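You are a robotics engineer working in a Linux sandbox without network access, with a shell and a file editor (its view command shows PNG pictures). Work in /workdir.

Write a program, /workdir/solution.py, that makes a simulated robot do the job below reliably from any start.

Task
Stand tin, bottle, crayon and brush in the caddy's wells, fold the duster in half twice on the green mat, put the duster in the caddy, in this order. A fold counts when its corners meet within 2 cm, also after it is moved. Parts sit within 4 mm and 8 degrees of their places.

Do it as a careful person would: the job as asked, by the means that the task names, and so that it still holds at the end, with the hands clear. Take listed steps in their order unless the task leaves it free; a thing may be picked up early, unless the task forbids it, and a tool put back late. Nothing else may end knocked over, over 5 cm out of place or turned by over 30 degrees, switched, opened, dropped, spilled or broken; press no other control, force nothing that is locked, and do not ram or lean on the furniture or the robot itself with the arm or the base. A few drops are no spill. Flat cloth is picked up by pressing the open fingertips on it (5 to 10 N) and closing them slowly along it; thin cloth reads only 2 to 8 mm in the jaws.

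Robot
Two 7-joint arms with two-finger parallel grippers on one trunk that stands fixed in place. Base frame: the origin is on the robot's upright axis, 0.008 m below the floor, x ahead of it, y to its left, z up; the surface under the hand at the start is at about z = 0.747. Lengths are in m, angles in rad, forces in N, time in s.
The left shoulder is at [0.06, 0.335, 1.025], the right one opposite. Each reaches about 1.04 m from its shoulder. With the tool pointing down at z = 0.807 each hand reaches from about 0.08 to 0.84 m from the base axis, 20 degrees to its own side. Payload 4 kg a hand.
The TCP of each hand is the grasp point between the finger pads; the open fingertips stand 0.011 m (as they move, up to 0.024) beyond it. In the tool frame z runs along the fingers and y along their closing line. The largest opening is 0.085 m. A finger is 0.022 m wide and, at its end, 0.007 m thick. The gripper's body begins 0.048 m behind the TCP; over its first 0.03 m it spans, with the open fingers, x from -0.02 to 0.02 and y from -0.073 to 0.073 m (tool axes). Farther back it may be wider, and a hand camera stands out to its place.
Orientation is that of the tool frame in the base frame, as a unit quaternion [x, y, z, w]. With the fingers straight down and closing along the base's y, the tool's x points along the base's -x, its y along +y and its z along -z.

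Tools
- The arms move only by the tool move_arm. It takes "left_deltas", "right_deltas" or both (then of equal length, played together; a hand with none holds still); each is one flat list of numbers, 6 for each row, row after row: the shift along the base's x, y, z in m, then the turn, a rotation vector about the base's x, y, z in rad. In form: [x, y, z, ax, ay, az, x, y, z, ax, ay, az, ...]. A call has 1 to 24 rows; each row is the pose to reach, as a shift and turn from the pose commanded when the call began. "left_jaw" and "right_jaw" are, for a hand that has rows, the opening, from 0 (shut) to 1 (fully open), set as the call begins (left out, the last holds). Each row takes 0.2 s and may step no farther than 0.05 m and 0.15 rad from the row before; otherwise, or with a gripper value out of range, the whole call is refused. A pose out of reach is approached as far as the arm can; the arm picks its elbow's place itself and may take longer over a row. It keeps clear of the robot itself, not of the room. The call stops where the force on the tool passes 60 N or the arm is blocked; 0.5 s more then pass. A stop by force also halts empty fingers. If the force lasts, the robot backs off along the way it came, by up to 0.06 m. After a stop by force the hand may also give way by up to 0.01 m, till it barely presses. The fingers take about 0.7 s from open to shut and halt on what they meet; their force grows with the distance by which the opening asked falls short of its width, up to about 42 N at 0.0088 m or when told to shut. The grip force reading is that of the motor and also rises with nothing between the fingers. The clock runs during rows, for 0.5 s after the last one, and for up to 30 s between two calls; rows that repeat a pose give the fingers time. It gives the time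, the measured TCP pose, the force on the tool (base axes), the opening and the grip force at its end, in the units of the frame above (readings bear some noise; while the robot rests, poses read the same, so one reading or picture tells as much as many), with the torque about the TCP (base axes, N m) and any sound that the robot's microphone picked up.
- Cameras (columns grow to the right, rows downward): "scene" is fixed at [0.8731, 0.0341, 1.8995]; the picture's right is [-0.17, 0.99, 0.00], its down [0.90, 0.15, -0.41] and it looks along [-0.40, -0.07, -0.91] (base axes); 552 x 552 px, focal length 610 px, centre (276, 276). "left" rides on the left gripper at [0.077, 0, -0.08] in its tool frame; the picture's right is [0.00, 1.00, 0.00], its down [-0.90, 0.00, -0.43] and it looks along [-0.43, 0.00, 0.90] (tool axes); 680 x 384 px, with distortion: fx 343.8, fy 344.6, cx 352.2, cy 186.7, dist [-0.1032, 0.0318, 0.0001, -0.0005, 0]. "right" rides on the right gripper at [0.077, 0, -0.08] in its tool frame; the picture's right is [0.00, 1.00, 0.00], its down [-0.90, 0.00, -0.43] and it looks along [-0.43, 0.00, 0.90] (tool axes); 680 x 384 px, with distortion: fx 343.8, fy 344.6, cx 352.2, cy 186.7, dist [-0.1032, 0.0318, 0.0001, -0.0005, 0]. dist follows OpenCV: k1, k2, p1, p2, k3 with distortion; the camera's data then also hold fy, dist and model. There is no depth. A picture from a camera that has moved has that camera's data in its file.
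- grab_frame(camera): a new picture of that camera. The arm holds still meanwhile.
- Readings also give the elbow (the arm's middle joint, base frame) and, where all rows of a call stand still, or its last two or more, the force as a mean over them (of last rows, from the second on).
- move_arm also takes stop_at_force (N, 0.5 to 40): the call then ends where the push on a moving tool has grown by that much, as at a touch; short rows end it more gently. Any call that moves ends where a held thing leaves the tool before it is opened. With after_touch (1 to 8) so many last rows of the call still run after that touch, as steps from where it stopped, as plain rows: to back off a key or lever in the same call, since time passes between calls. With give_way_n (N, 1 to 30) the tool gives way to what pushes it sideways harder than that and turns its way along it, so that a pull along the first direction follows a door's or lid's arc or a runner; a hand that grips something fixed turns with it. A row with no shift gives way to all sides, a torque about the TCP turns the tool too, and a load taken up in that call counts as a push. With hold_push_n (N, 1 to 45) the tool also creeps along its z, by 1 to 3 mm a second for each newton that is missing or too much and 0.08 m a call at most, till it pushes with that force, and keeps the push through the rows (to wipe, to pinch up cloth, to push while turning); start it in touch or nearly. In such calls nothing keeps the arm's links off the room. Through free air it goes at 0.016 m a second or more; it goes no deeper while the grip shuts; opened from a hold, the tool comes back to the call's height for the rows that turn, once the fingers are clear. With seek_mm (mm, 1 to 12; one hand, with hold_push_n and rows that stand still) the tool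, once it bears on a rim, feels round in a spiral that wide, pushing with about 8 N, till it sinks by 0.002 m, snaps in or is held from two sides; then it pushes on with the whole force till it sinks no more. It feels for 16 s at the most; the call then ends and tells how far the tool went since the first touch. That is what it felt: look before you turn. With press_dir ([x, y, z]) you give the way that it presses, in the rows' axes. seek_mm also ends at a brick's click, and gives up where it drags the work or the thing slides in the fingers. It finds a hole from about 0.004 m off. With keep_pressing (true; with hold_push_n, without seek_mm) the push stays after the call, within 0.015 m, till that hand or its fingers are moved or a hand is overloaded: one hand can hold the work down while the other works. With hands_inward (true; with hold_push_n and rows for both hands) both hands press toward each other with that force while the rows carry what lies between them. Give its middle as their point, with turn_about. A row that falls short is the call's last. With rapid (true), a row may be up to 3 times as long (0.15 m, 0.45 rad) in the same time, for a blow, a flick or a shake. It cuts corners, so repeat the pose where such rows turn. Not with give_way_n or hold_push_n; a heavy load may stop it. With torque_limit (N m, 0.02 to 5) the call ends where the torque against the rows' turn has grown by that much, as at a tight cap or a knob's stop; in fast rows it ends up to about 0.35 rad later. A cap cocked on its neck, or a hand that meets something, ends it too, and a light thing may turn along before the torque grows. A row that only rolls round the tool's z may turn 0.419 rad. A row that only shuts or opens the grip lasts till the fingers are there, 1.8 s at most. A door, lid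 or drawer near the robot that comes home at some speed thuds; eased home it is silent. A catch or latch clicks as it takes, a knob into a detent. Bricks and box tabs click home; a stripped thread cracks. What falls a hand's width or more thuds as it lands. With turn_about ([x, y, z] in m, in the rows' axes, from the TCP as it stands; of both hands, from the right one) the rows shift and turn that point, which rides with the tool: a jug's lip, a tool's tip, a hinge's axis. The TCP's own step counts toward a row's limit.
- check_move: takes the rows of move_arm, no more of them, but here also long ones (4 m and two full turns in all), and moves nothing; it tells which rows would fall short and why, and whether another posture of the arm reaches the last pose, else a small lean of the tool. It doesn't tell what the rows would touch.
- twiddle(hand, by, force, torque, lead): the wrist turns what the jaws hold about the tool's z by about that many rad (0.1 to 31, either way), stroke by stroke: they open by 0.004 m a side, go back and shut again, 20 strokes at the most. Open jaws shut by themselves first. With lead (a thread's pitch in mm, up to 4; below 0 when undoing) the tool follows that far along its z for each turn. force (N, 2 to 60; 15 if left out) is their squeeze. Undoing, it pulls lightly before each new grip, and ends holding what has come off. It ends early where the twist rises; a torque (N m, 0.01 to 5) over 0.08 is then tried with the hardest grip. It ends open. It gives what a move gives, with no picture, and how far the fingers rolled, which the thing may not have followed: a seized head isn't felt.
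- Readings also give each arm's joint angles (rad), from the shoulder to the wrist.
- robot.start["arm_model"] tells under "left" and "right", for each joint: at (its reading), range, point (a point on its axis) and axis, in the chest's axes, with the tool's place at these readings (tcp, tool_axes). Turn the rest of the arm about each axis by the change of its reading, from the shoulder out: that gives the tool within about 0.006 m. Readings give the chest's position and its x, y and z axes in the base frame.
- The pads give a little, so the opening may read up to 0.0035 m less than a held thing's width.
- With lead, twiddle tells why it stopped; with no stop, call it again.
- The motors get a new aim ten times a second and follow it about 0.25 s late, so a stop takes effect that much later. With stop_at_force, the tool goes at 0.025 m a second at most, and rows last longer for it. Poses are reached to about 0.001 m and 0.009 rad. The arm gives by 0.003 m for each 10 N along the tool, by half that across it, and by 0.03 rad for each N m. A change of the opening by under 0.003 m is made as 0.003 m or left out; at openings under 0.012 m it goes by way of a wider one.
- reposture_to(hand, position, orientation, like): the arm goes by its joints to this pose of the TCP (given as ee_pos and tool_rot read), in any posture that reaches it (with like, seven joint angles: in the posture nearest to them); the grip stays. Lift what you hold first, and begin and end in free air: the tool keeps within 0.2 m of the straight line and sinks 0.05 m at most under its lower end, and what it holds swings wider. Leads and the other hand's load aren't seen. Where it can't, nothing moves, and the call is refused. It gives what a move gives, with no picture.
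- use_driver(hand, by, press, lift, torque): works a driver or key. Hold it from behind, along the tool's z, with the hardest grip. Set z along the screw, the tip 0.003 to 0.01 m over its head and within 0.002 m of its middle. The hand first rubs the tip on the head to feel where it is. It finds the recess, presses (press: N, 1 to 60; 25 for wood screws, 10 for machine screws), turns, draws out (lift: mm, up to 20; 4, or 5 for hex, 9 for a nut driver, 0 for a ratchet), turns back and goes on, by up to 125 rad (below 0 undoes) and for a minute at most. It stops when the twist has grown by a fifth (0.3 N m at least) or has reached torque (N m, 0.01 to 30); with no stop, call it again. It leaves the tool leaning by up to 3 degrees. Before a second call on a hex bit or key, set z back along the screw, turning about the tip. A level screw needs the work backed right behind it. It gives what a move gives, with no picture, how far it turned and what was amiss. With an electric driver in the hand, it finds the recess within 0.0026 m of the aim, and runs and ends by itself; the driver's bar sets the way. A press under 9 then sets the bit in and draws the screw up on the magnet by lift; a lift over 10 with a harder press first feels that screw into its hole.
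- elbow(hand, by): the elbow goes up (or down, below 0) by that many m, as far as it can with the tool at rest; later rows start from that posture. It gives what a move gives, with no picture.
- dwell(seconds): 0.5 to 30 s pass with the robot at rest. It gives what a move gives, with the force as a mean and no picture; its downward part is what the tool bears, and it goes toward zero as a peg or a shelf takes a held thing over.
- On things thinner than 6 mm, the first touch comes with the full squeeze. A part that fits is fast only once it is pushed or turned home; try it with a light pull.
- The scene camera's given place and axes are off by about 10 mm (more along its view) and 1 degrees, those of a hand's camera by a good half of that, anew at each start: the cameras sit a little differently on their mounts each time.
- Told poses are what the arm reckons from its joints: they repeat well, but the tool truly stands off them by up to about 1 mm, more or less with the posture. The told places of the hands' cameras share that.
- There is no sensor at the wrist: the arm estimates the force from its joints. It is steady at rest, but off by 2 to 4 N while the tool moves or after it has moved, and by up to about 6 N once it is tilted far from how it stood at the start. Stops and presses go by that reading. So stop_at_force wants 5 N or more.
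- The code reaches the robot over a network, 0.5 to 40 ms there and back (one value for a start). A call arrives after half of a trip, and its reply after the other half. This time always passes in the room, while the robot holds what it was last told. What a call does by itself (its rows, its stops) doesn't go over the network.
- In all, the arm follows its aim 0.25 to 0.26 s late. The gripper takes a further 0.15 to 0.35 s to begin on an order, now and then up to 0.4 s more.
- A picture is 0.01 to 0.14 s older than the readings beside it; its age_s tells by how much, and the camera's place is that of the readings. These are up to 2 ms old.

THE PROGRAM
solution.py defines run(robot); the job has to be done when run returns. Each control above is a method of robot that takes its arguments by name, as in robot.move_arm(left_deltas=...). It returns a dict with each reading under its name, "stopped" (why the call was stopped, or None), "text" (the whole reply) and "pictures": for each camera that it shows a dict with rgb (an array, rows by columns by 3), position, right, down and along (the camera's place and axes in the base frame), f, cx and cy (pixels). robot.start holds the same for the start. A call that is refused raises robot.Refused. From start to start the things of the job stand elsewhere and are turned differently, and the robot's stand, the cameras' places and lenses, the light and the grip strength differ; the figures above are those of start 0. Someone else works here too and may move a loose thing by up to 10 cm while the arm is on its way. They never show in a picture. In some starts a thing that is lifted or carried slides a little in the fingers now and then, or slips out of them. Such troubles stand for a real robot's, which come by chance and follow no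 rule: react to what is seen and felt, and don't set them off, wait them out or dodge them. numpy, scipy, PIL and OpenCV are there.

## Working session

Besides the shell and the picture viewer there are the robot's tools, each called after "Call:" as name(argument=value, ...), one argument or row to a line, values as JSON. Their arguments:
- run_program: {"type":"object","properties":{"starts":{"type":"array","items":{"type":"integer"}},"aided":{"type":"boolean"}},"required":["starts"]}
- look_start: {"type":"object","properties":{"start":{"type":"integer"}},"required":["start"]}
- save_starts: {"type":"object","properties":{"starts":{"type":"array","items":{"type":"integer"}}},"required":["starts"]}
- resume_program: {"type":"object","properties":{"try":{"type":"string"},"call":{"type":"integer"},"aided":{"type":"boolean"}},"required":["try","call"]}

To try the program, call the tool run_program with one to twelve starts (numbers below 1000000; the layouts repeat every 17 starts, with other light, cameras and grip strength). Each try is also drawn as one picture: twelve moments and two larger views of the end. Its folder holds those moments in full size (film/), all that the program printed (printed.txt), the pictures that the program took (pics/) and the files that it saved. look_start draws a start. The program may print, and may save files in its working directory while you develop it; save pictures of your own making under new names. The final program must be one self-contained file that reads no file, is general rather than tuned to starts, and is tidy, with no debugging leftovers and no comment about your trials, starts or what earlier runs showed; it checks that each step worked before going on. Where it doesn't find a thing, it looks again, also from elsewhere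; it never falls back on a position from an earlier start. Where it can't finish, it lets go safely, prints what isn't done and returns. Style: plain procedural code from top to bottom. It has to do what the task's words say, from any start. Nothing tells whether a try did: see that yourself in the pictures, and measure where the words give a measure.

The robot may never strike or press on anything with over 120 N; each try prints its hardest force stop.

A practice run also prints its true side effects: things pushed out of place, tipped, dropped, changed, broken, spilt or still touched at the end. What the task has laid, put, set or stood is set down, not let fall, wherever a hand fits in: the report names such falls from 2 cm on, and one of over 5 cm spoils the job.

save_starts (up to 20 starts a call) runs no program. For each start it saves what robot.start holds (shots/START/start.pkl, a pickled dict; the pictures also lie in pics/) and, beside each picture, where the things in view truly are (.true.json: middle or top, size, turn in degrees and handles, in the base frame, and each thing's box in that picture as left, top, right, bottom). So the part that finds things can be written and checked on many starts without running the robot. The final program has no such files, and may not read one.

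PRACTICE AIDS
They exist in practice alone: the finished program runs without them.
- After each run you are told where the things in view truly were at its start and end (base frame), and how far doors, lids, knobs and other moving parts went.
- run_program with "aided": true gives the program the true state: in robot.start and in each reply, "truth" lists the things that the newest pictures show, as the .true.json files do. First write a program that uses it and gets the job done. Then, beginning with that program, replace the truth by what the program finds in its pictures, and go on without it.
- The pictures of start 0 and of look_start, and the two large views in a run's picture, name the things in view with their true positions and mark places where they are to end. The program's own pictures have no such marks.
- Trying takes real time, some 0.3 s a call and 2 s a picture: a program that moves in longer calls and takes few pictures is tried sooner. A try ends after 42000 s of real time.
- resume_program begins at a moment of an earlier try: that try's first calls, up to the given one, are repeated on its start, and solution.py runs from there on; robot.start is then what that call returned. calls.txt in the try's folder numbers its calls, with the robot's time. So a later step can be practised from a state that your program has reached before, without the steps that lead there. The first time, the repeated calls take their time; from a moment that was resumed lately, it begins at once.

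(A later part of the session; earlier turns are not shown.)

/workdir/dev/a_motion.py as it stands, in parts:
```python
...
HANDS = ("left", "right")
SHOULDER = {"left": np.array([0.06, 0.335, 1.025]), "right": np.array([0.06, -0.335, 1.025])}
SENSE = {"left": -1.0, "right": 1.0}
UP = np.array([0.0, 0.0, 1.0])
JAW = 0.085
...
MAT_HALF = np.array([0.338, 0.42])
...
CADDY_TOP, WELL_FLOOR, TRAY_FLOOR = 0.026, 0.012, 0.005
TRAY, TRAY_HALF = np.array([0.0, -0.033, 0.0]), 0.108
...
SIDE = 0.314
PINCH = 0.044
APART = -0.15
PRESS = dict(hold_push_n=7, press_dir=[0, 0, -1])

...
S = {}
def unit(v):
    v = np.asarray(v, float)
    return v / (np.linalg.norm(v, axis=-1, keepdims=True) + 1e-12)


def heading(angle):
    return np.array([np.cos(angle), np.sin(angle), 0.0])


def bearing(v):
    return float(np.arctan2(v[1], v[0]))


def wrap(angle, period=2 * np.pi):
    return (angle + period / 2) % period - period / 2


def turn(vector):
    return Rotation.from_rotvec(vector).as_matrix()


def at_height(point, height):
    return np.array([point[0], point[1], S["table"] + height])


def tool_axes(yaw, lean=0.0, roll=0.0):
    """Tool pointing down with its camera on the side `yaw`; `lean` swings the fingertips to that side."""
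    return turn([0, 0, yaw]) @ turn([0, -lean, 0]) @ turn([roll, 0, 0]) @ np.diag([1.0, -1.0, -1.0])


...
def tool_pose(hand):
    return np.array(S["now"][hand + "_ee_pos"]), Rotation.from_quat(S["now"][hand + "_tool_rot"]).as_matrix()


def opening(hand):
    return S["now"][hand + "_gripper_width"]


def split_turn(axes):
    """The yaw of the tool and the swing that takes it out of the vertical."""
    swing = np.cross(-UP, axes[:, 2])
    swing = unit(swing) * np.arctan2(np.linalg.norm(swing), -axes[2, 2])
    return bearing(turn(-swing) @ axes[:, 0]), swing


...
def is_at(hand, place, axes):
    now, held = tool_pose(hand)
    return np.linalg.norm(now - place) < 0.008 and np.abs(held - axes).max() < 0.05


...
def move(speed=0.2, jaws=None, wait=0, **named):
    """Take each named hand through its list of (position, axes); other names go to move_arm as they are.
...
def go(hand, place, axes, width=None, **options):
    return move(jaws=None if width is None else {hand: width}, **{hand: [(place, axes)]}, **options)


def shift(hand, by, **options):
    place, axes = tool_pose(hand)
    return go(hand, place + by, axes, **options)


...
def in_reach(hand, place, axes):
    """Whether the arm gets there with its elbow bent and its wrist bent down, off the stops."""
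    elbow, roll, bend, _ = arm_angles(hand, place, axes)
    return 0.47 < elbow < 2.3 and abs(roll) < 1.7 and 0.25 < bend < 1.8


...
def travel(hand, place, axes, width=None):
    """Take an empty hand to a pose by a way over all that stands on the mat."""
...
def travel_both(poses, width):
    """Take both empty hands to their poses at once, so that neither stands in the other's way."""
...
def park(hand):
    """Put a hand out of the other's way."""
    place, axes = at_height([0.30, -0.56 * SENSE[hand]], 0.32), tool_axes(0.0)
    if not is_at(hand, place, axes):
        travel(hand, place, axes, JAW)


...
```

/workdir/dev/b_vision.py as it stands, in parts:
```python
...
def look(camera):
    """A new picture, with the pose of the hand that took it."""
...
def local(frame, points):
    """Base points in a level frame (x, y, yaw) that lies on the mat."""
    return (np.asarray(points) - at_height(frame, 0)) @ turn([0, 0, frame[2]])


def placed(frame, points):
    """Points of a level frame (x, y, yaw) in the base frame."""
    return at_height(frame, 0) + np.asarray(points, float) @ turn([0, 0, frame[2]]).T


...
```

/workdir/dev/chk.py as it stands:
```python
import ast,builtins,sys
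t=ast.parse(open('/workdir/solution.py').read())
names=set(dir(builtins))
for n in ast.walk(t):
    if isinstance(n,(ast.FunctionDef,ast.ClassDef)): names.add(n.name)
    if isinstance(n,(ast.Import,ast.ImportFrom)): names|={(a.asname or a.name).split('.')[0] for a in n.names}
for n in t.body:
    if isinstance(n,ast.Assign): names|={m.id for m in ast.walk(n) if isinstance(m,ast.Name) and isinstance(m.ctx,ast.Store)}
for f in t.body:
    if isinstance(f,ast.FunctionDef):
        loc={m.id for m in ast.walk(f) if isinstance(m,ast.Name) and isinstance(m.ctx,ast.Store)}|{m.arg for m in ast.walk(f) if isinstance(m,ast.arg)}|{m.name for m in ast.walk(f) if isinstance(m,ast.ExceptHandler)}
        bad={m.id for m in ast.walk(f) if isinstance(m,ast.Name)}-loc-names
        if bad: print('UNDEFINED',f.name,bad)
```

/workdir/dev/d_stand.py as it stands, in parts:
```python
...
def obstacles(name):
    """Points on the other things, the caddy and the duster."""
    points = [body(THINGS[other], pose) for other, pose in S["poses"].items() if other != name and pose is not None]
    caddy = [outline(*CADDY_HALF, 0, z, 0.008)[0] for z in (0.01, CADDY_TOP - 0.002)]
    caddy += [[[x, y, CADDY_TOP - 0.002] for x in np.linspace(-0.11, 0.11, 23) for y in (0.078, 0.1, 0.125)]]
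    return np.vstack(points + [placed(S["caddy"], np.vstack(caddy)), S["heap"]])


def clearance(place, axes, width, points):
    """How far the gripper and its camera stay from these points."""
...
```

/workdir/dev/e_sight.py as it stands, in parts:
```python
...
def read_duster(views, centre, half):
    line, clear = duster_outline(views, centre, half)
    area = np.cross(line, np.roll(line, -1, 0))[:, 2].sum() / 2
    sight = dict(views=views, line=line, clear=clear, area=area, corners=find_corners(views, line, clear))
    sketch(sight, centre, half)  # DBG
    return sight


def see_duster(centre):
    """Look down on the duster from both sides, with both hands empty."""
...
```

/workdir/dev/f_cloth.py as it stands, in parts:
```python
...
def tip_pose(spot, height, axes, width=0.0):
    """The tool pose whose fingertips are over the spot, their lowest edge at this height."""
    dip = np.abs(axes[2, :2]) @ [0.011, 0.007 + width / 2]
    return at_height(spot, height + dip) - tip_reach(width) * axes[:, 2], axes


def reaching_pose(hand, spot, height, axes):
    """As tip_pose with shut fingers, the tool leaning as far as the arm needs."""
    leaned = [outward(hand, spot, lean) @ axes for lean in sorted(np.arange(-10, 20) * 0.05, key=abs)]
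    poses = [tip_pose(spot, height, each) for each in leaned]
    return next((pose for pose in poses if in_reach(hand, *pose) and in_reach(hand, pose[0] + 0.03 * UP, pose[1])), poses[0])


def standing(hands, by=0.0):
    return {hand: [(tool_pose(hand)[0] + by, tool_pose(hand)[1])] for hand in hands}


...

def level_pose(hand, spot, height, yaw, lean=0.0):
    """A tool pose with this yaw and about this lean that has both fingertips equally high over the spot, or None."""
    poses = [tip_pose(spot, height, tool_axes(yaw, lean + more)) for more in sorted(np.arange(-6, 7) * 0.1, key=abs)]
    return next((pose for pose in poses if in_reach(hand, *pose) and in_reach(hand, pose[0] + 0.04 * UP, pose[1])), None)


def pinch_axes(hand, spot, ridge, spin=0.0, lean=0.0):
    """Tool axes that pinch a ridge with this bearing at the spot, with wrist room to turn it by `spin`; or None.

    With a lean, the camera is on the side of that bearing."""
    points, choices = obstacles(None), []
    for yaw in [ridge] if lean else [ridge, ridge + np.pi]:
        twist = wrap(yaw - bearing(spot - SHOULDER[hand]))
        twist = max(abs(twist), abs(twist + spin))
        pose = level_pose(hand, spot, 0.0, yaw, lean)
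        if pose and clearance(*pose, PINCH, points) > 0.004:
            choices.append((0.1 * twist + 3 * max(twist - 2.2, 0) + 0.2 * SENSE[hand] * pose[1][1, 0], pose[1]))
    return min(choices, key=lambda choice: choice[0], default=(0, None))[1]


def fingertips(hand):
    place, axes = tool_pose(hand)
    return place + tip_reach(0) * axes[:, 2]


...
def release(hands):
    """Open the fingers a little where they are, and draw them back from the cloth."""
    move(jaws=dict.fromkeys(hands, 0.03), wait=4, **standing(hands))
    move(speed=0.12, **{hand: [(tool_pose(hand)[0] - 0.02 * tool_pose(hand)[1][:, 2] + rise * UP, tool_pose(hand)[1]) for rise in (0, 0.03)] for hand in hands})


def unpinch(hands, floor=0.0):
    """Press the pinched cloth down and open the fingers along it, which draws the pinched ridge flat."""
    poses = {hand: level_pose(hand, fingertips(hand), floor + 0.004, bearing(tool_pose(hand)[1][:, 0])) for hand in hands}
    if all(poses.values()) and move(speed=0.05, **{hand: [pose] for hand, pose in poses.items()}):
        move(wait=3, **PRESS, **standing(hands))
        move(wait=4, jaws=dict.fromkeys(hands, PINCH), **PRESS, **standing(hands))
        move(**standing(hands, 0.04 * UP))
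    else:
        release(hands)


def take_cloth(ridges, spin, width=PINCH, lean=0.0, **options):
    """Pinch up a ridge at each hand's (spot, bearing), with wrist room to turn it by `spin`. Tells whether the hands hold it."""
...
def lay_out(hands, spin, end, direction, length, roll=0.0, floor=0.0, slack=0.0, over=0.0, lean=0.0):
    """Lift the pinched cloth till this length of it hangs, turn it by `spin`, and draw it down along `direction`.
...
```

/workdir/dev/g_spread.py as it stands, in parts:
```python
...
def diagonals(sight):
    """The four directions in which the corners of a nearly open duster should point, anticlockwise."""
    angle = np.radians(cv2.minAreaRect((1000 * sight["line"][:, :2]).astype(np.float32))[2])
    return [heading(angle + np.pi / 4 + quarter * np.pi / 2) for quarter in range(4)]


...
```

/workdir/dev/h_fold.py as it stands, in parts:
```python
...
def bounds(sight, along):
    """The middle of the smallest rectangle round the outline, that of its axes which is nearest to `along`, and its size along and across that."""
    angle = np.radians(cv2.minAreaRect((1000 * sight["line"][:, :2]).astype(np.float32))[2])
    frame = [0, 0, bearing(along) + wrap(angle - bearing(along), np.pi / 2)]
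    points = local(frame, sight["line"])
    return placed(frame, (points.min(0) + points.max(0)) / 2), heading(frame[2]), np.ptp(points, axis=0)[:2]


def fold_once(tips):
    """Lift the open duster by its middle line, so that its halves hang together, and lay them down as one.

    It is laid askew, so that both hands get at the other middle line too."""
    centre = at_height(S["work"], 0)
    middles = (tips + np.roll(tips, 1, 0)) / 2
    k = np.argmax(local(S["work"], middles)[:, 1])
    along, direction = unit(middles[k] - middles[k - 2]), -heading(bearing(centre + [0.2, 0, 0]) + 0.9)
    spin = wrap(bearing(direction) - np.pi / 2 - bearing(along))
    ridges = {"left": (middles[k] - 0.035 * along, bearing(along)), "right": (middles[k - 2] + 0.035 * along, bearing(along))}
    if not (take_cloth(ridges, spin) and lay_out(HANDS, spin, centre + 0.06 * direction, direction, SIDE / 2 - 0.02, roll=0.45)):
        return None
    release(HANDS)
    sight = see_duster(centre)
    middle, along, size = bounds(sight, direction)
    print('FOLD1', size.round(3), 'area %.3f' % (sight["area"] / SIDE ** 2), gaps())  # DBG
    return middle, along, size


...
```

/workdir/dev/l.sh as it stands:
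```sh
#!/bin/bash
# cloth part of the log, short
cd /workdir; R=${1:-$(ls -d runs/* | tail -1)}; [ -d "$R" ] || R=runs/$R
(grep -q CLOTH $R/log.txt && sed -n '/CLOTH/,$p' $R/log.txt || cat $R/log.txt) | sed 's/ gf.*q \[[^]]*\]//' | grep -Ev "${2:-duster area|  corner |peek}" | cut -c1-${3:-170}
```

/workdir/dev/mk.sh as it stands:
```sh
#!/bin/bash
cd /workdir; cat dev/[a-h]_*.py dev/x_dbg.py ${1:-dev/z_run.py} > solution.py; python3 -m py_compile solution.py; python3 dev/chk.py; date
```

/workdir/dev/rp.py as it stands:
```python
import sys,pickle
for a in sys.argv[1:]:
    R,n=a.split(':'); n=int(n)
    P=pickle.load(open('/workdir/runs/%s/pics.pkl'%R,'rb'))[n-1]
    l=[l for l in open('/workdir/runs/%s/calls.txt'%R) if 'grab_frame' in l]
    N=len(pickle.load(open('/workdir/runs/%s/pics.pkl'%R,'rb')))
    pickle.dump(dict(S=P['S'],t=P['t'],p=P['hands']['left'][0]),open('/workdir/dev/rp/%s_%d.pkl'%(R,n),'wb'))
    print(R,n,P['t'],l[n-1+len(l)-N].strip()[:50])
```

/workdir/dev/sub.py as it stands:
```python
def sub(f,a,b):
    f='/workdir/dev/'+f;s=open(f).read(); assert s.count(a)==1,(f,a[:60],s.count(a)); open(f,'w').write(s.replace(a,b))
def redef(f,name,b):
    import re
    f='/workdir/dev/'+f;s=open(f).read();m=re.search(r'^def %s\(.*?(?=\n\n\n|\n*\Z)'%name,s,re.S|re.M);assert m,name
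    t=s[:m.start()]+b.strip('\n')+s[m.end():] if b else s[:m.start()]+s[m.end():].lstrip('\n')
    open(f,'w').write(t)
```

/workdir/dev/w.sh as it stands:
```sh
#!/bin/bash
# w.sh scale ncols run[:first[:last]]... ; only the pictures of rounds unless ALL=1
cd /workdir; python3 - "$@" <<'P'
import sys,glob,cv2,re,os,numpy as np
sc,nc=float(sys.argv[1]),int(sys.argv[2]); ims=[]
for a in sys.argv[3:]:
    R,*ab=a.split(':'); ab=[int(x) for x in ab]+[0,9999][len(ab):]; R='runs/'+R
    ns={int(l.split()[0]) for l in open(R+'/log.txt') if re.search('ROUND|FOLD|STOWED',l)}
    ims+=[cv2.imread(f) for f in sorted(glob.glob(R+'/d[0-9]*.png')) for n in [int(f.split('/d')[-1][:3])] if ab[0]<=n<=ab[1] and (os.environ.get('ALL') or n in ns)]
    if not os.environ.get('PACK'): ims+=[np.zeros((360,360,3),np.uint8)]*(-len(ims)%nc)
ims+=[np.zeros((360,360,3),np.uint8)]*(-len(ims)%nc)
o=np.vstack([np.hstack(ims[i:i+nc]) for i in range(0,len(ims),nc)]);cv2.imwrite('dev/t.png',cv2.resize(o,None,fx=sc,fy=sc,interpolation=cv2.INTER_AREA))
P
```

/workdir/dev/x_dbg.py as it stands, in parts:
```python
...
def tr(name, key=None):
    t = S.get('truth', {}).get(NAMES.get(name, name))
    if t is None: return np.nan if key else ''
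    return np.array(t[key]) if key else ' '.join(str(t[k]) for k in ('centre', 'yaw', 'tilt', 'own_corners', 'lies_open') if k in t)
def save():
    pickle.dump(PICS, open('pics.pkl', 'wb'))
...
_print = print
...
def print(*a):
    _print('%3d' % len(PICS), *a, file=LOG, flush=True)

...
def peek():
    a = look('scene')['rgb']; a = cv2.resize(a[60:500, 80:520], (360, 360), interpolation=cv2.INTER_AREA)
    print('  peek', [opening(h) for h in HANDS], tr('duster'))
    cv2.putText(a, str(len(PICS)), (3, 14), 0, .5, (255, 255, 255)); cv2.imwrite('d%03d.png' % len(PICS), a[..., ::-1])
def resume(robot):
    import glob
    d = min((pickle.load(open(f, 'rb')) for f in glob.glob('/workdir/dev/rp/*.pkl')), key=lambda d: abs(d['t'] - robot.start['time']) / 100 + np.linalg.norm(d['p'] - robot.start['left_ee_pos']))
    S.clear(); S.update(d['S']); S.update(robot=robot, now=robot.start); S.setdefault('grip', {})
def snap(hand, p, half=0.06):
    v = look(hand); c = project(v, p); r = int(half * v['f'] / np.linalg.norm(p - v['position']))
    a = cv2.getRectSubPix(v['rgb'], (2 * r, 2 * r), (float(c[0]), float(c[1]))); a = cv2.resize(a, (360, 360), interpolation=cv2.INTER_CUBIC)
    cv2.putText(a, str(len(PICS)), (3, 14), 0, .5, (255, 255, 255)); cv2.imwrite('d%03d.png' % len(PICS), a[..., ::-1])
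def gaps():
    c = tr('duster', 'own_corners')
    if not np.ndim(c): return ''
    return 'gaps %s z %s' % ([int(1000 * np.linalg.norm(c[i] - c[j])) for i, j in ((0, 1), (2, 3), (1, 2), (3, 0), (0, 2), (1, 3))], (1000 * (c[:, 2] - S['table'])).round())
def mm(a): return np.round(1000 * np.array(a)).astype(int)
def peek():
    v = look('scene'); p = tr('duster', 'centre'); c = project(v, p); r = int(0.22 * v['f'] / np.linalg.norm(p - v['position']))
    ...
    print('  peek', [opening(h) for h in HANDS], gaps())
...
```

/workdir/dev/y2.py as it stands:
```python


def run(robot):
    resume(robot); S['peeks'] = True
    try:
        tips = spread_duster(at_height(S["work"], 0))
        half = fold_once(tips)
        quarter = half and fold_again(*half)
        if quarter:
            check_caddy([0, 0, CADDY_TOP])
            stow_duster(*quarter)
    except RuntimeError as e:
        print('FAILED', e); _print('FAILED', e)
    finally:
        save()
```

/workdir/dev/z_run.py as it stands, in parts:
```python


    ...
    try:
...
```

View /workdir/dev/t.png

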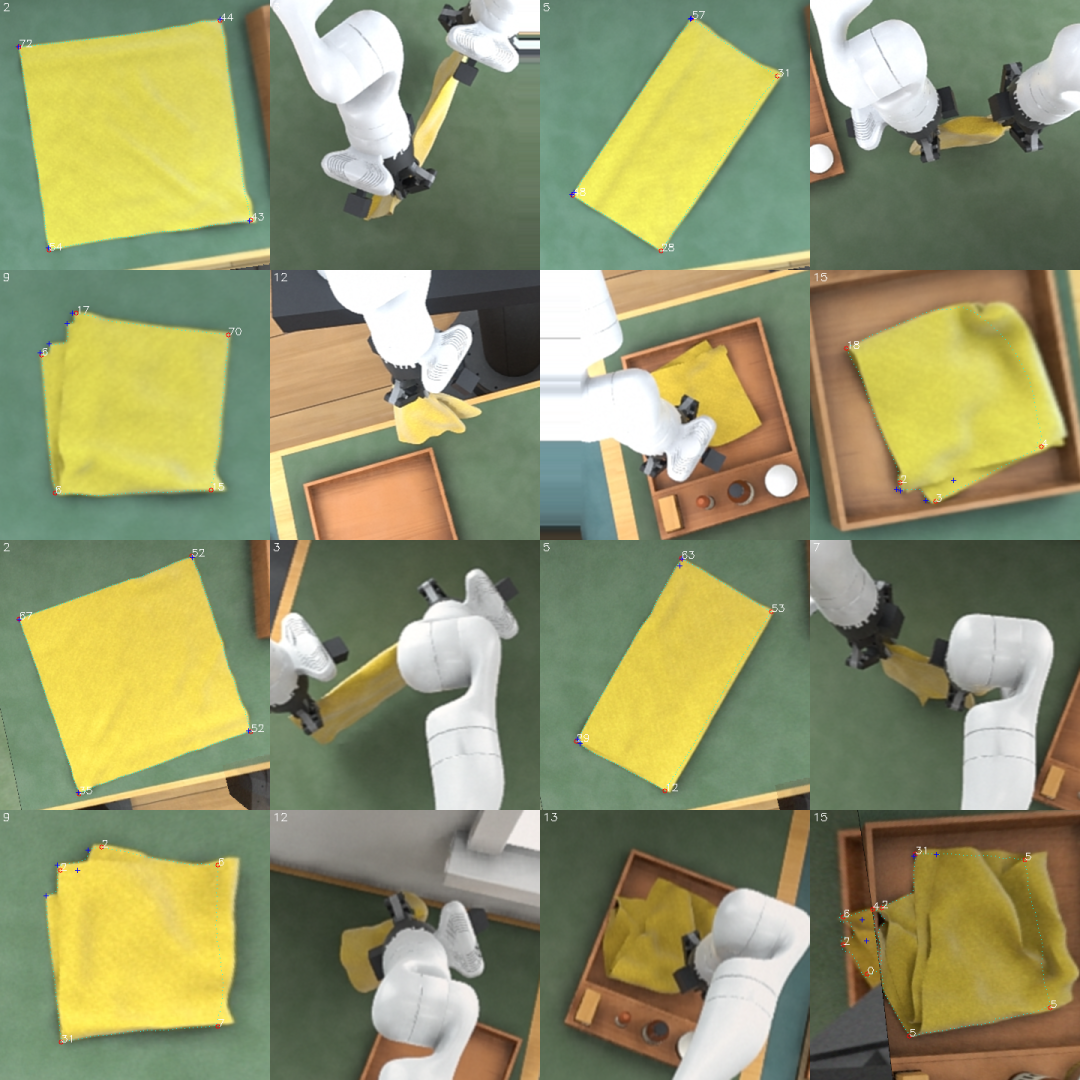

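```bash
cd /workdir && python3 dev/rp.py 031_start14:65 034_start2:5 035_start4:5 && cat > dev/y3.py <<'E'


def oc(tag):
    look('scene'); print(tag, [opening(h) for h in HANDS], gaps())
def run(robot):
    resume(robot)
    try:
        work = S['work']; centre = at_height(work, 0)
        sight = see_duster(centre)
        for mode in (0, 1, 0):
            c = tr('duster', 'own_corners').mean(0); mid = bounds(sight, heading(0))[0]
            out = max(diagonals(sight), key=lambda d: d @ (c - mid)); tip = sight['line'][np.argmax(sight['line'] @ out)]
            travel('left', np.array([0.50, 0.38, 0.86]), tool_axes(-np.pi / 2, 1.2), JAW)
            direction = heading(work[2] - np.pi / 2 + (0.5 if mode else -0.3)); spin = wrap(bearing(direction) - bearing(out))
            if mode == 0: ok = take_cloth({'right': (tip - 0.03 * out, bearing(out))}, spin, 0.08, layers=4)
            else: ok = take_cloth({'right': (tip - 0.018 * out, bearing(out) + np.pi / 2)}, spin, 0.052, layers=4, toward=-out)
            snap('left', fingertips('right'), 0.07)
            shift('right', 0.2 * UP, speed=0.1, wait=3); oc('hanging'); snap('left', fingertips('right') - 0.09 * UP, 0.14)
            park('left')
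            lay_out(['right'], spin, centre + 0.08 * direction, direction, 0.19, roll=0.45 * mode)
            oc('laid'); release(['right']); sight = see_duster(centre); oc('end')
    except RuntimeError as e:
        print('FAILED', e); _print('FAILED', e)
    finally:
        save()
E
dev/mk.sh dev/y3.py
```

```text
031_start14 65 491.4 292 491.4 s grab_frame
034_start2 5 395.1 212 395.2 s grab_frame
035_start4 5 363.1 206 363.2 s grab_frame
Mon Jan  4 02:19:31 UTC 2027
```

Call:
resume_program(
  try="031_start14",
  call=292,
  aided=true,
)

```text
start 14: the program ran to its end; ended at 659 s after 102 calls; force stops 0; side effects: none; picture: runs/036_start14/film.png
truly, at the start (base frame, m): caddy middle [0.692, -0.29, 0.748], turned -11.0 degrees; wax tin middle [0.488, -0.149, 0.75], turned -149.0 degrees; oil bottle middle [0.649, -0.07, 0.775], turned -156.0 degrees; filler crayon middle [0.474, 0.109, 0.769], turned 91.0 degrees; buffing brush middle [0.451, 0.057, 0.752], turned -105.0 degrees; duster middle [0.573, 0.192, 0.755], its own corners [[0.699, 0.209, 0.737], [0.6, 0.187, 0.736], [0.451, 0.108, 0.736], [0.581, 0.237, 0.773]], 19% lying open; green mat top [0.655, 0.008, 0.735], turned 87.0 degrees; caddy top [0.686, -0.322, 0.74], turned 169.0 degrees; scrap tray middle [0.468, 0.509, 0.746], turned -93.0 degrees; short divider middle [0.561, -0.503, 0.751], turned -93.0 degrees; drawer pull middle [0.359, -0.522, 0.756], turned -93.0 degrees; short divider middle [0.558, -0.545, 0.751], turned -93.0 degrees; long divider middle [0.433, -0.551, 0.751], turned -93.0 degrees
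truly, at the end (base frame, m): caddy middle [0.692, -0.29, 0.748], turned -11.0 degrees; wax tin middle [0.636, -0.164, 0.762], turned -148.0 degrees; oil bottle middle [0.696, -0.175, 0.787], turned -179.0 degrees; filler crayon middle [0.748, -0.184, 0.78], turned 51.0 degrees; buffing brush middle [0.802, -0.195, 0.764], turned -101.0 degrees; duster middle [0.519, 0.098, 0.749], its own corners [[0.487, 0.014, 0.744], [0.521, 0.207, 0.737], [0.469, -0.004, 0.747], [0.486, 0.008, 0.736]], 23% lying open; green mat top [0.655, 0.008, 0.735], turned 87.0 degrees; caddy top [0.686, -0.322, 0.74], turned 169.0 degrees; scrap tray middle [0.468, 0.509, 0.746], turned -93.0 degrees
```

```bash
cd /workdir && cat > dev/r.sh <<'E'
#!/bin/bash
# r.sh n scale ncols : logs and all pictures of the last n runs
cd /workdir; for r in $(ls runs | tail -${1:-1}); do echo $r; dev/l.sh $r "duster area|  corner "; done; ALL=1 dev/w.sh ${2:-0.75} ${3:-4} $(ls runs | tail -${1:-1})
E
chmod +x dev/r.sh; dev/r.sh 1 0.75 5
```

```text
036_start14
  2    pinched {'right': ([0.588, 0.148], 0.0045)}
  3    at pinch gaps [4, 13, 4, 8, 6, 12] z [28. 24. 23. 36.]
  5 hanging [0.0851, 0.0045] gaps [4, 14, 4, 9, 6, 12] z [227. 224. 222. 236.]
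  7 laid [0.0851, 0.004] gaps [5, 15, 10, 9, 7, 13] z [24. 20. 21. 33.]
 10 end [0.0851, 0.0851] gaps [5, 8, 10, 1, 8, 5] z [18. 15. 11. 18.]
 10    pinched {'right': ([0.495, 0.015], 0.0032)}
 11    at pinch gaps [36, 11, 37, 6, 6, 38] z [13.  1. 13. 17.]
 13 hanging [0.0851, 0.0032] gaps [235, 12, 233, 6, 6, 239] z [213.   1. 213. 217.]
 15 laid [0.0851, 0.0032] gaps [212, 11, 209, 5, 6, 216] z [11.  1. 11. 14.]
 18 end [0.0851, 0.0851] gaps [223, 18, 224, 7, 12, 229] z [1. 1. 1. 1.]
 18    pinched {'right': ([0.551, 0.029], 0.0035)}
 19    at pinch gaps [188, 36, 188, 13, 32, 186] z [12.  1. 34.  1.]
 21 hanging [0.0851, 0.0035] gaps [209, 33, 229, 13, 30, 198] z [212.   8. 233. 202.]
 23 laid [0.0851, 0.0035] gaps [204, 35, 220, 9, 31, 204] z [10.  2. 30.  1.]
 26 end [0.0851, 0.0851] gaps [196, 23, 217, 10, 25, 202] z [ 9.  2. 12.  1.]
```

View /workdir/dev/t.png

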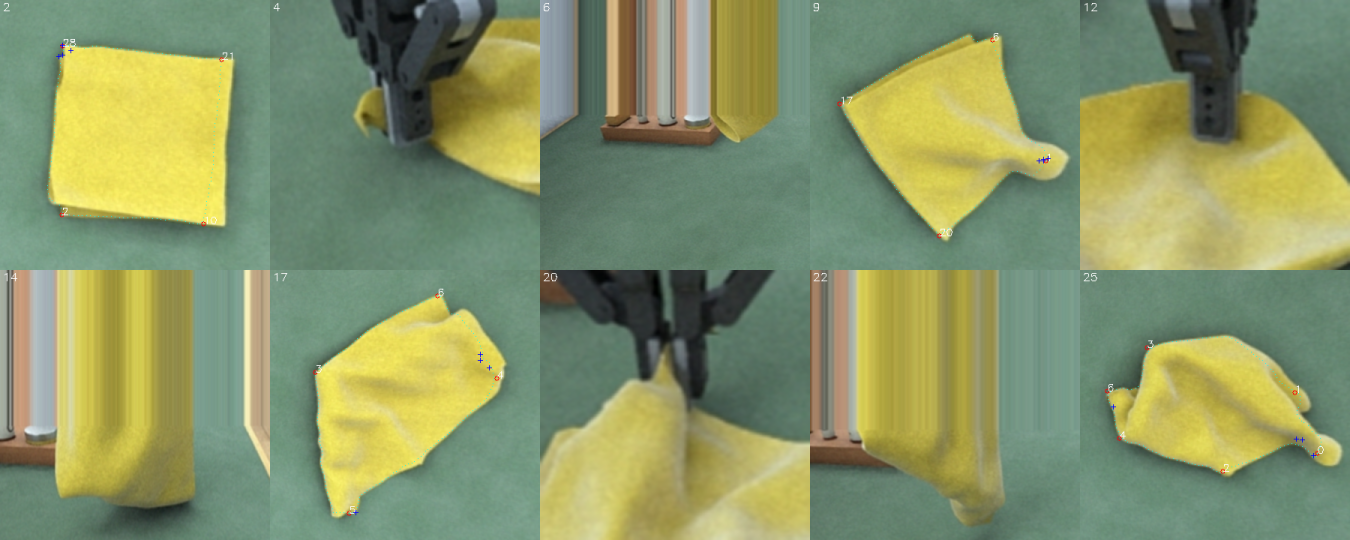

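```bash
cd /workdir && cat > dev/y4.py <<'E'


def run(robot):
    resume(robot)
    try:
        centre = at_height(S["work"], 0)
        sight = see_duster(centre)
        middle, crease, size = bounds(sight, -heading(bearing(centre + [0.2, 0, 0]) + 0.9))
        along, direction = -crease, -heading(bearing(centre + [0.2, 0, 0]))
        spin = wrap(bearing(direction) - np.pi / 2 - bearing(along))
        ridges = {hand: (middle + (size[0] / 2 - 0.024) * out, bearing(out)) for hand, out in zip(HANDS, (along, -along))}
        take_cloth(ridges, spin, 0.05, APART, layers=2)
        def oc(tag, pic=False):
            peek() if pic else look('scene')
            f = fingertips('left'); a = unit(f - fingertips('right'))
            print(tag, mm(local([f[0], f[1], bearing(a) + np.pi / 2], tr('duster', 'own_corners'))).tolist())
        oc('pinch')
        grips = {hand: (fingertips(hand), bearing(tool_pose(hand)[1][:, 0])) for hand in HANDS}
        mid = np.mean([s for s, _ in grips.values()], 0)
        def to(gone, height, rolled=0.0, speed=0.1, turned=1.0, wait=0):
            move(speed=speed, wait=wait, **{h: [reaching_pose(h, centre + gone * direction + turn(turned * spin * UP) @ (grips[h][0] - mid), height,
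                 turn(rolled * np.cross(UP, direction)) @ tool_axes(grips[h][1] + turned * spin, APART))] for h in HANDS})
        to(0, 0.18, turned=0); oc('up')
        to(-0.2, 0.18, wait=3); oc('hang')
        for g, h, r in ((-0.14, 0.135, 0), (-0.08, 0.11, 0), (-0.02, 0.065, 0.2), (0.04, 0.02, 0.45), (0.06, 0.01, 0.45), (0.12, 0.01, 0.45)):
            to(g, h, r); oc('%d %d' % (1000 * g, 1000 * h), g > 0.05)
        to(0.02, 0.18); to(-0.2, 0.18, wait=3); oc('hang')
        for g, h, r in ((-0.15, 0.135, 0), (0.0, 0.065, 0.2), (0.1, 0.01, 0.45)):
            to(g, h, r, 0.22)
        oc('fast', True)
        release(HANDS); see_duster(centre); print(gaps())
    except RuntimeError as e:
        print('FAILED', e); _print('FAILED', e)
    finally:
        save()
E
dev/mk.sh dev/y4.py
```

```text
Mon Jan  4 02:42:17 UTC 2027
```

Call:
resume_program(
  try="034_start2",
  call=212,
  aided=true,
)

```text
start 2: the program ran to its end; ended at 443 s after 44 calls; force stops 0; side effects: none; picture: runs/037_start2/film.png
truly, at the start (base frame, m): caddy middle [0.625, -0.274, 0.75], turned -80.0 degrees; wax tin middle [0.49, -0.112, 0.752], turned 163.0 degrees; oil bottle middle [0.617, -0.022, 0.777], turned 168.0 degrees; filler crayon middle [0.589, -0.128, 0.77], turned 173.0 degrees; buffing brush middle [0.561, 0.058, 0.754], turned 101.0 degrees; duster middle [0.52, 0.252, 0.756], its own corners [[0.632, 0.278, 0.738], [0.528, 0.262, 0.738], [0.391, 0.161, 0.738], [0.537, 0.309, 0.74]], 26% lying open; green mat top [0.706, 0.01, 0.737], turned 99.0 degrees; caddy top [0.592, -0.279, 0.742], turned 100.0 degrees; drawer pull middle [0.526, -0.569, 0.758], turned -81.0 degrees; short divider middle [0.719, -0.509, 0.753], turned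 -81.0 degrees
truly, at the end (base frame, m): caddy middle [0.625, -0.274, 0.75], turned -80.0 degrees; wax tin middle [0.725, -0.176, 0.764], turned 146.0 degrees; oil bottle middle [0.735, -0.236, 0.789], turned -166.0 degrees; filler crayon middle [0.744, -0.289, 0.782], turned 51.0 degrees; buffing brush middle [0.753, -0.344, 0.766], turned 10.0 degrees; duster middle [0.529, 0.04, 0.742], its own corners [[0.592, 0.136, 0.738], [0.631, 0.075, 0.74], [0.633, 0.075, 0.747], [0.598, 0.11, 0.738]], 30% lying open; green mat top [0.706, 0.01, 0.737], turned 99.0 degrees; caddy top [0.593, -0.28, 0.742], turned 100.0 degrees
```

```bash
cd /workdir && dev/r.sh 1 0.9 4 | grep -v peek
```

```text
037_start2
  2    pinched {'left': ([0.591, 0.101], 0.0021), 'right': ([0.531, 0.01], 0.0033)}
  3    at pinch gaps [9, 16, 301, 281, 296, 287] z [2. 1. 1. 1.]
  4 pinch [[141, -20, 2], [148, -13, 1], [-153, 13, 1], [-139, 4, 1]]
  5 up [[11, -20, 38], [13, 26, 13], [-10, 64, 10], [-6, 15, 51]]
  6 hang [[9, -16, 39], [5, 34, 15], [-25, 37, 17], [-19, 1, 49]]
  7 -140 135 [[-1, -19, 1], [-39, 28, 1], [-56, 32, 1], [-26, 3, 2]]
  8 -80 110 [[-55, -15, 1], [-86, 36, 1], [-99, 40, 5], [-77, 5, 1]]
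  9 -20 65 [[-103, -18, 1], [-136, 36, 1], [-145, 41, 9], [-117, 2, 1]]
 10 40 20 [[-134, -17, 1], [-166, 39, 2], [-169, 45, 10], [-138, 4, 1]]
 11 60 10 [[-140, -19, 1], [-171, 38, 2], [-174, 44, 9], [-140, 4, 2]]
 12 120 10 [[-138, -19, 1], [-171, 37, 2], [-173, 43, 9], [-139, 4, 2]]
 13 hang [[7, -16, 38], [-4, 39, 13], [-28, 39, 16], [-19, 3, 47]]
 14 fast [[-138, -20, 1], [-171, 44, 3], [-173, 45, 10], [-140, 7, 1]]
 16 gaps [72, 50, 7, 26, 74, 48] z [ 1.  3. 10.  1.]
```

View /workdir/dev/t.png

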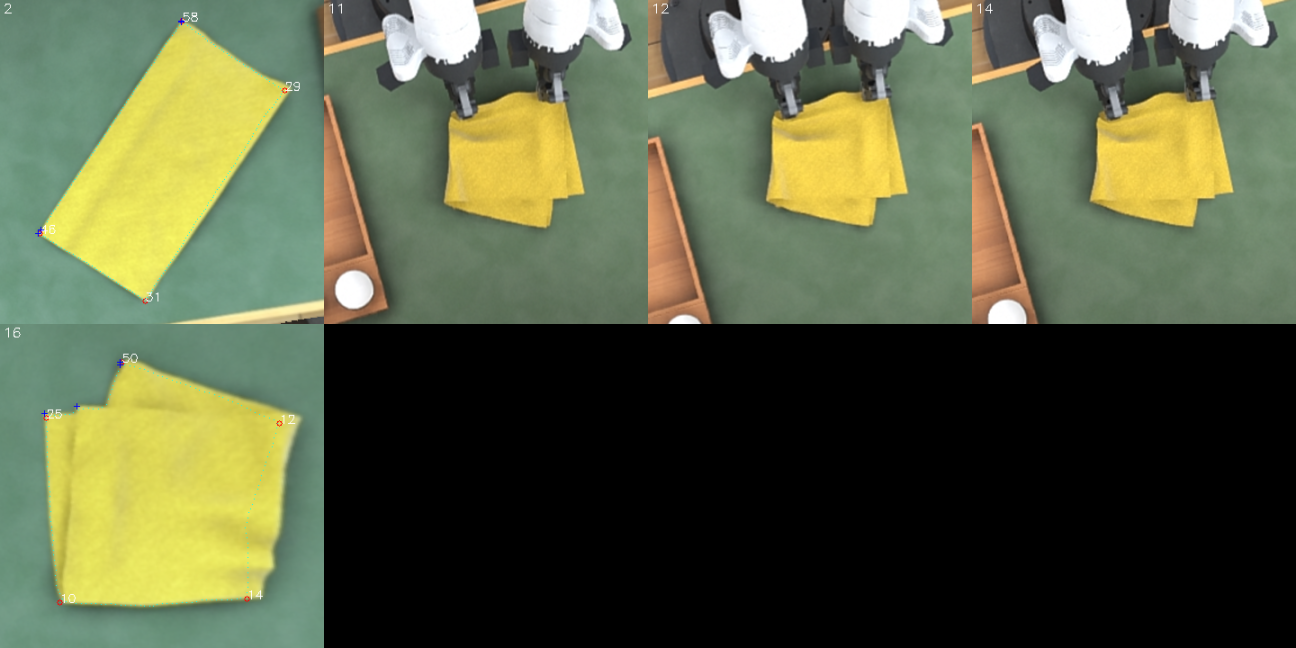

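```bash
cd /workdir && python3 - <<'E'
import sys; sys.path.insert(0,'dev')
from sub import *
redef('f_cloth.py','level_pose','''
def level_pose(hand, spot, height, yaw):
    """A tool pose with this yaw that has both fingertips equally high over the spot, or None."""
    poses = [tip_pose(spot, height, tool_axes(yaw, lean)) for lean in sorted(np.arange(-12, 13) * 0.05, key=abs)]
    return next((pose for pose in poses if in_reach(hand, *pose) and in_reach(hand, pose[0] + 0.04 * UP, pose[1])), None)
''')
redef('f_cloth.py','pinch_axes','''
def pinch_axes(hand, spot, ridge, spin=0.0, width=PINCH, either_way=True):
    """Tool axes that pinch a ridge with this bearing at the spot, with wrist room to turn it by `spin`; or None."""
    points, choices = obstacles(None), []
    for yaw in [ridge, ridge + np.pi][:1 + either_way]:
        twist = wrap(yaw - bearing(spot - SHOULDER[hand]))
        twist = max(abs(twist), abs(twist + spin))
        pose = level_pose(hand, spot, 0.0, yaw)
        if pose and clearance(*pose, width, points) > 0.004:
            choices.append((0.1 * twist + 3 * max(twist - 2.2, 0) + 0.2 * SENSE[hand] * pose[1][1, 0], pose[1]))
    return min(choices, key=lambda choice: choice[0], default=(0, None))[1]
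''')
redef('f_cloth.py','pinch','''
def pinch(grips, width=PINCH):
    """Press the open fingertips down at each hand's (spot, axes), close them along the cloth and lift a little.

    Tells whether the hands hold the cloth."""
    for height, speed in ((0.03, 0.15), (0.0045, 0.05)):
        if not move(speed=speed, jaws=dict.fromkeys(grips, width),
                    **{hand: [tip_pose(spot, height, axes, width)] for hand, (spot, axes) in grips.items()}):
            return False
    places = {hand: tool_pose(hand)[0] for hand in grips}
    for step in [width] + list(np.arange(width - 0.008, 0.012, -0.008)) * (width > 0.06) + [0.0]:
        move(wait=5 if step in (width, 0.0) else 1, jaws=dict.fromkeys(grips, step), **dict(PRESS, hold_push_n=10 if width > 0.06 else 7),
             **{hand: [(np.r_[places[hand][:2], tool_pose(hand)[0][2]], grips[hand][1])] for hand in grips})
    move(speed=0.05, wait=1, **standing(grips, 0.018 * UP))
    print('   pinched', {hand: (grips[hand][0][:2].round(3).tolist(), opening(hand)) for hand in grips})  # DBG
    return all(map(holds_cloth, grips))
''')
redef('f_cloth.py','take_cloth','''
def take_cloth(ridges, spin, width=PINCH, either_way=True):
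    """Pinch up a ridge at each hand's (spot, bearing), with wrist room to turn it by `spin`. Tells whether the hands hold it."""
    grips = {hand: (spot, pinch_axes(hand, spot, ridge, spin, width, either_way)) for hand, (spot, ridge) in ridges.items()}
    if any(axes is None for _, axes in grips.values()):
        print('   no axes', ridges)  # DBG
        return False
    poses = {hand: reaching_pose(hand, spot, 0.11, axes) for hand, (spot, axes) in grips.items()}
    if len(poses) > 1:
        travel_both(poses, width)
    for hand, pose in poses.items():
        if not is_at(hand, *pose) and not travel(hand, *pose, width):
            return False
    return pinch(grips, width)


def carry_cloth(hands, steps, slack=0.0, **options):
    """Carry the pinched cloth through steps of (middle of the grips, height, turn from now, swing). Tells whether the hands held.

    Hands that are close together lean apart."""
    middle = np.mean([fingertips(hand) for hand in hands], 0)
    paths = {hand: [] for hand in hands}
    for hand in hands:
        for centre, height, spin, swing in steps:
            arm = turn(spin * UP) @ (fingertips(hand) - middle) * [1, 1, 0]
            apart = 0.3 * (np.linalg.norm(arm) < 0.08) * np.cross(UP, unit(arm))
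            axes = turn(swing + apart) @ tool_axes(split_turn(tool_pose(hand)[1])[0] + spin)
            paths[hand].append(reaching_pose(hand, centre + arm - slack / 2 * unit(arm), height, axes))
    return move(**paths, **options) and all(map(holds_cloth, hands))


def hang_up(hands, spin, place, height, slack=0.0):
    """Lift the pinched cloth to this height over the place, turning it by `spin`. Tells whether the hands held."""
    middle = np.mean([fingertips(hand) for hand in hands], 0)
    steps = [(middle + part * (place - middle), height, part * spin, 0.0) for part in np.linspace(0, 1, 5)]
    return carry_cloth(hands, steps, slack, speed=0.14, wait=4)
''')
redef('f_cloth.py','lay_out','''
def lay_out(hands, spin, end, direction, length, roll=0.0, floor=0.0, slack=0.0, over=0.0):
    """Lift the pinched cloth till this length of it hangs, turn it by `spin`, and draw it down along `direction`.

    The middle of the grips comes down at `end`, with the fingertips pointing back by `roll`. Tells whether they held."""
    drops = [(end - back * direction, floor + height, 0.0, rolled * roll * np.cross(UP, direction)) for back, height, rolled in (
        (length + 0.08, length + 0.025, 0), (length + 0.06, length + 0.005, 0), (length, length - 0.02, 0),
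        (length / 2, length / 2, 0.5), (0.015, 0.025, 0.9), (0, 0.01, 1))]
    return hang_up(hands, spin, drops[0][0], drops[0][1] + over, slack) and carry_cloth(hands, drops, speed=0.1, wait=1)
''')
sub('f_cloth.py','floor + 0.004, bearing(tool_pose(hand)[1][:, 0]))','floor + 0.004, split_turn(tool_pose(hand)[1])[0])')
sub('a_motion.py','PINCH = 0.044\nAPART = -0.15\n','PINCH, GATHER, CORNER_INSET = 0.044, 0.08, 0.03\n')
sub('h_fold.py','''    centre = at_height(S["work"], 0)
    middles =''','''    aside = np.clip(0.11 - S["work"][1], 0, MAT_HALF[1] - 0.19 - local(S["mat"], S["work"])[1])
    centre = placed(S["work"], [-0.015, aside, 0])
    middles =''')
redef('h_fold.py','fold_again','''
def farthest(sight, out):
    return sight["line"][np.argmax(sight["line"] @ out)]


def make_room(hand, away):
    """Lean a hand that holds the cloth out of the other's way."""
    axes = turn(0.6 * np.cross(UP, away)) @ tool_axes(split_turn(tool_pose(hand)[1])[0])
    go(hand, *reaching_pose(hand, fingertips(hand), 0.008, axes), wait=1)


def fold_again(sight, crease):
    """Hang the halved duster up by one end, lay half of it down, and bring the held corners back onto the lying ones."""
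    centre = at_height(S["work"], 0)
    end, direction = np.cross(UP, crease), heading(bearing(centre + [0.2, 0, 0]))
    spin = wrap(bearing(direction) - bearing(end))
    for hand in HANDS[::-1]:
        out = unit(end + SENSE[hand] * crease)
        if not take_cloth({hand: (farthest(sight, out) - CORNER_INSET * out, bearing(out))}, spin, GATHER, either_way=False):
            return None
        if hand == "right":
            make_room(hand, crease)

    def steps(*marks):
        return [(centre + ahead * direction, height, 0.0, 0.0) for ahead, height in marks]

    def oc(tag):  # DBG
        peek(); f = fingertips('left'); print(tag, mm(local([f[0], f[1], bearing(direction)], tr('duster', 'own_corners'))).tolist())  # DBG
    if not hang_up(HANDS, spin, centre + 0.14 * direction, SIDE + 0.01):
        return None
    oc('hang')  # DBG
    carry_cloth(HANDS, steps((0.12, SIDE - 0.02), (0.06, SIDE - 0.05), (-0.16, 0.11), (-0.04, 0.11), (0.015, 0.05)), speed=0.1, wait=2)
    oc('near')  # DBG
    poses = {}
    for hand in HANDS:
        out = heading(bearing(direction) - SENSE[hand] * np.pi / 4)
        tip = farthest(read_duster([look(hand)], fingertips(hand) + 0.04 * direction, 0.09), out)
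        print('   tip', hand, mm(local([*fingertips(hand)[:2], bearing(direction)], tip)))  # DBG
        poses[hand] = [tip_pose(tip - CORNER_INSET * out, 0.012, tool_pose(hand)[1])]
    move(speed=0.06, wait=1, **poses)
    oc('laid')  # DBG
    make_room("right", np.cross(direction, UP))
    unpinch(["left"], 0.004)
    park("left")
    unpinch(["right"], 0.004)
    sight = see_duster(centre)
    middle, along, size = bounds(sight, direction)
    print('FOLD2', size.round(3), 'area %.3f' % (sight["area"] / SIDE ** 2), gaps())  # DBG
    out = unit(along + np.cross(UP, along))
    return farthest(sight, out), out
''')
sub('h_fold.py','''gaps())  # DBG
    return middle, along, size''','''gaps())  # DBG
    return sight, along''')
redef('h_fold.py','stow_duster','''
def stow_duster(tip, out):
    """Take the folded duster by its four loose corners, and lay it across the caddy's tray."""
    direction = max((heading(S["caddy"][2] + np.pi / 2 + side * np.pi / 4) for side in (-1, 1)), key=lambda each: -each[1] - 0.3 * each[0])
    spin, length = wrap(bearing(direction) - bearing(out)), SIDE / np.sqrt(2) - CORNER_INSET
    park("left")
    if take_cloth({"right": (tip - CORNER_INSET * out, bearing(out))}, spin, GATHER):
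        lay_out(["right"], spin, placed(S["caddy"], TRAY) + 0.07 * direction, direction, length, floor=TRAY_FLOOR + 0.004,
                over=0.09 * (np.cos(S["caddy"][2] - S["work"][2]) > 0.4))
        peek()  # DBG
        unpinch(["right"], TRAY_FLOOR + 0.004)
    sight = see_duster(placed(S["caddy"], TRAY))
    print('STOWED', bounds(sight, direction)[2].round(3), gaps())  # DBG
''')
E
dev/mk.sh dev/y2.py
```

```text
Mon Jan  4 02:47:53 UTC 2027
```

Call:
resume_program(
  try="031_start2",
  call=194,
  aided=true,
)

```text
start 2: the program ran to its end; ended at 441 s after 46 calls; force stops 0; side effects: care cloth is still touched; picture: runs/038_start2/film.png
truly, at the start (base frame, m): caddy middle [0.625, -0.274, 0.75], turned -80.0 degrees; wax tin middle [0.49, -0.112, 0.752], turned 163.0 degrees; oil bottle middle [0.617, -0.022, 0.777], turned 168.0 degrees; filler crayon middle [0.589, -0.128, 0.77], turned 173.0 degrees; buffing brush middle [0.561, 0.058, 0.754], turned 101.0 degrees; duster middle [0.52, 0.252, 0.756], its own corners [[0.632, 0.278, 0.738], [0.528, 0.262, 0.738], [0.391, 0.161, 0.738], [0.537, 0.309, 0.74]], 26% lying open; green mat top [0.706, 0.01, 0.737], turned 99.0 degrees; caddy top [0.592, -0.279, 0.742], turned 100.0 degrees; drawer pull middle [0.526, -0.569, 0.758], turned -81.0 degrees; short divider middle [0.719, -0.509, 0.753], turned -81.0 degrees
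truly, at the end (base frame, m): caddy middle [0.625, -0.274, 0.75], turned -80.0 degrees; wax tin middle [0.725, -0.176, 0.764], turned 146.0 degrees; oil bottle middle [0.735, -0.236, 0.789], turned -166.0 degrees; filler crayon middle [0.744, -0.289, 0.782], turned 51.0 degrees; buffing brush middle [0.753, -0.344, 0.766], turned 10.0 degrees; duster middle [0.543, 0.096, 0.749], its own corners [[0.444, 0.235, 0.738], [0.447, 0.226, 0.738], [0.678, 0.086, 0.748], [0.667, 0.082, 0.752]], 39% lying open; green mat top [0.706, 0.01, 0.737], turned 99.0 degrees; caddy top [0.593, -0.28, 0.742], turned 100.0 degrees
```

```bash
cd /workdir && dev/r.sh 1 0.75 5
```

```text
038_start2
  2 ROUND 0 364.4 area 0.98 1111 h [0 4 4 0] depth [5 7 5 7] [312 315 314 311] [445 441]
  2    pinched {'left': ([0.551, 0.153], 0.0021), 'right': ([0.585, -0.088], 0.0021)}
  4 FOLD1 [0.155 0.323] area 0.486 gaps [13, 10, 315, 317, 325, 306] z [1. 1. 3. 1.]
  4    pinched {'right': ([0.626, -0.002], 0.0033)}
  4    pinched {'left': ([0.681, 0.082], 0.0009)}
```

View /workdir/dev/t.png

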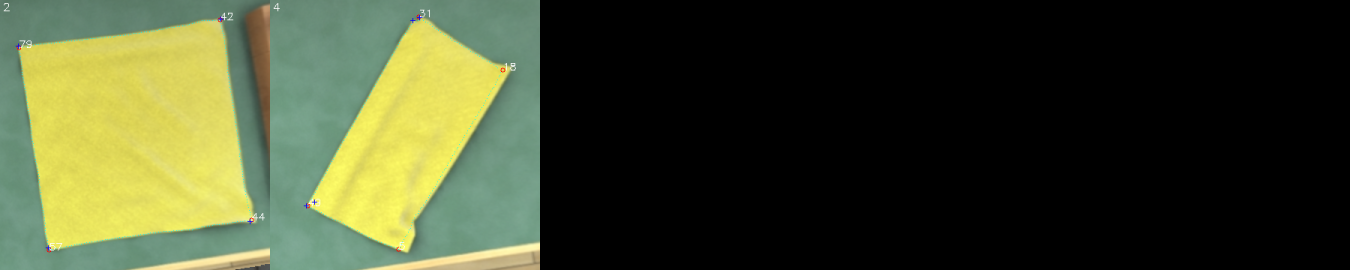

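```bash
cd /workdir && python3 - <<'E'
import sys; sys.path.insert(0,'dev')
from sub import *
sub('a_motion.py','0.044, 0.08, 0.03','0.044, 0.076, 0.025')
redef('h_fold.py','fold_again','''
def tip_below(hand, near, out):
    """The duster's tip that points along `out` near this place, as the hand's camera sees it now; or None."""
    sight = read_duster([look(hand)], near, 0.08)
    return farthest(sight, out) if len(sight["line"]) else None


def fold_again(sight, crease):
    """Hang the halved duster up by one end, lay half of it down, and bring the held corners back onto the lying ones."""
    centre = at_height(S["work"], 0)
    end, direction = np.cross(UP, crease), heading(bearing(centre + [0.2, 0, 0]))
    spin = wrap(bearing(direction) - bearing(end))
    for hand in HANDS:
        out = unit(end + SENSE[hand] * crease)
        tip = farthest(sight, out)
        travel(hand, *reaching_pose(hand, tip - 0.03 * out, 0.11, tool_axes(bearing(out))), GATHER)
        tip = tip_below(hand, tip, out)
        if not take_cloth({hand: (tip - CORNER_INSET * out, bearing(out))}, spin, GATHER, either_way=False):
            return None
        if hand == "left":
            make_room(hand, -crease)

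    def steps(*marks):
        return [(centre + ahead * direction, height, 0.0, 0.0) for ahead, height in marks]

    def oc(tag):  # DBG
        peek(); f = fingertips('left'); print(tag, mm(local([f[0], f[1], bearing(direction)], np.r_[tr('duster', 'own_corners'), [fingertips('right')]])).tolist())  # DBG
    if not hang_up(HANDS, spin, centre + 0.14 * direction, SIDE + 0.01, slack=0.012):
        return None
    oc('hang')  # DBG
    carry_cloth(HANDS, steps((0.12, SIDE - 0.02), (0.06, SIDE - 0.05), (-0.16, 0.11), (-0.04, 0.11), (0.015, 0.05)), speed=0.1, wait=2)
    oc('near')  # DBG
    for hand in HANDS[::-1]:
        out = heading(bearing(direction) - SENSE[hand] * np.pi / 4)
        tip = tip_below(hand, fingertips(hand) + 0.04 * out, out)
        print('   tip', hand, mm(local([*fingertips(hand)[:2], bearing(direction)], tip)))  # DBG
        poses = {hand: [reaching_pose(hand, tip - CORNER_INSET * out, 0.012, tool_axes(bearing(out)))]}
        if hand == "right":
            make_room("left", np.cross(UP, direction), 0.04)
            poses.update(standing(["left"], (tip - CORNER_INSET * out - fingertips(hand)) * [1, 1, 0]))
        move(speed=0.06, wait=1, **poses)
        oc('laid')  # DBG
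        unpinch([hand], 0.004)
        park("right")
    sight = see_duster(centre)
    middle, along, size = bounds(sight, direction)
    print('FOLD2', size.round(3), 'area %.3f' % (sight["area"] / SIDE ** 2), gaps())  # DBG
    out = unit(along + np.cross(UP, along))
    return farthest(sight, out), out
''')
sub('h_fold.py','def make_room(hand, away):','def make_room(hand, away, height=0.004):')
sub('h_fold.py','fingertips(hand), 0.008, axes)','fingertips(hand), height, axes)')
E
dev/mk.sh dev/y2.py
```

```text
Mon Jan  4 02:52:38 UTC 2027
```

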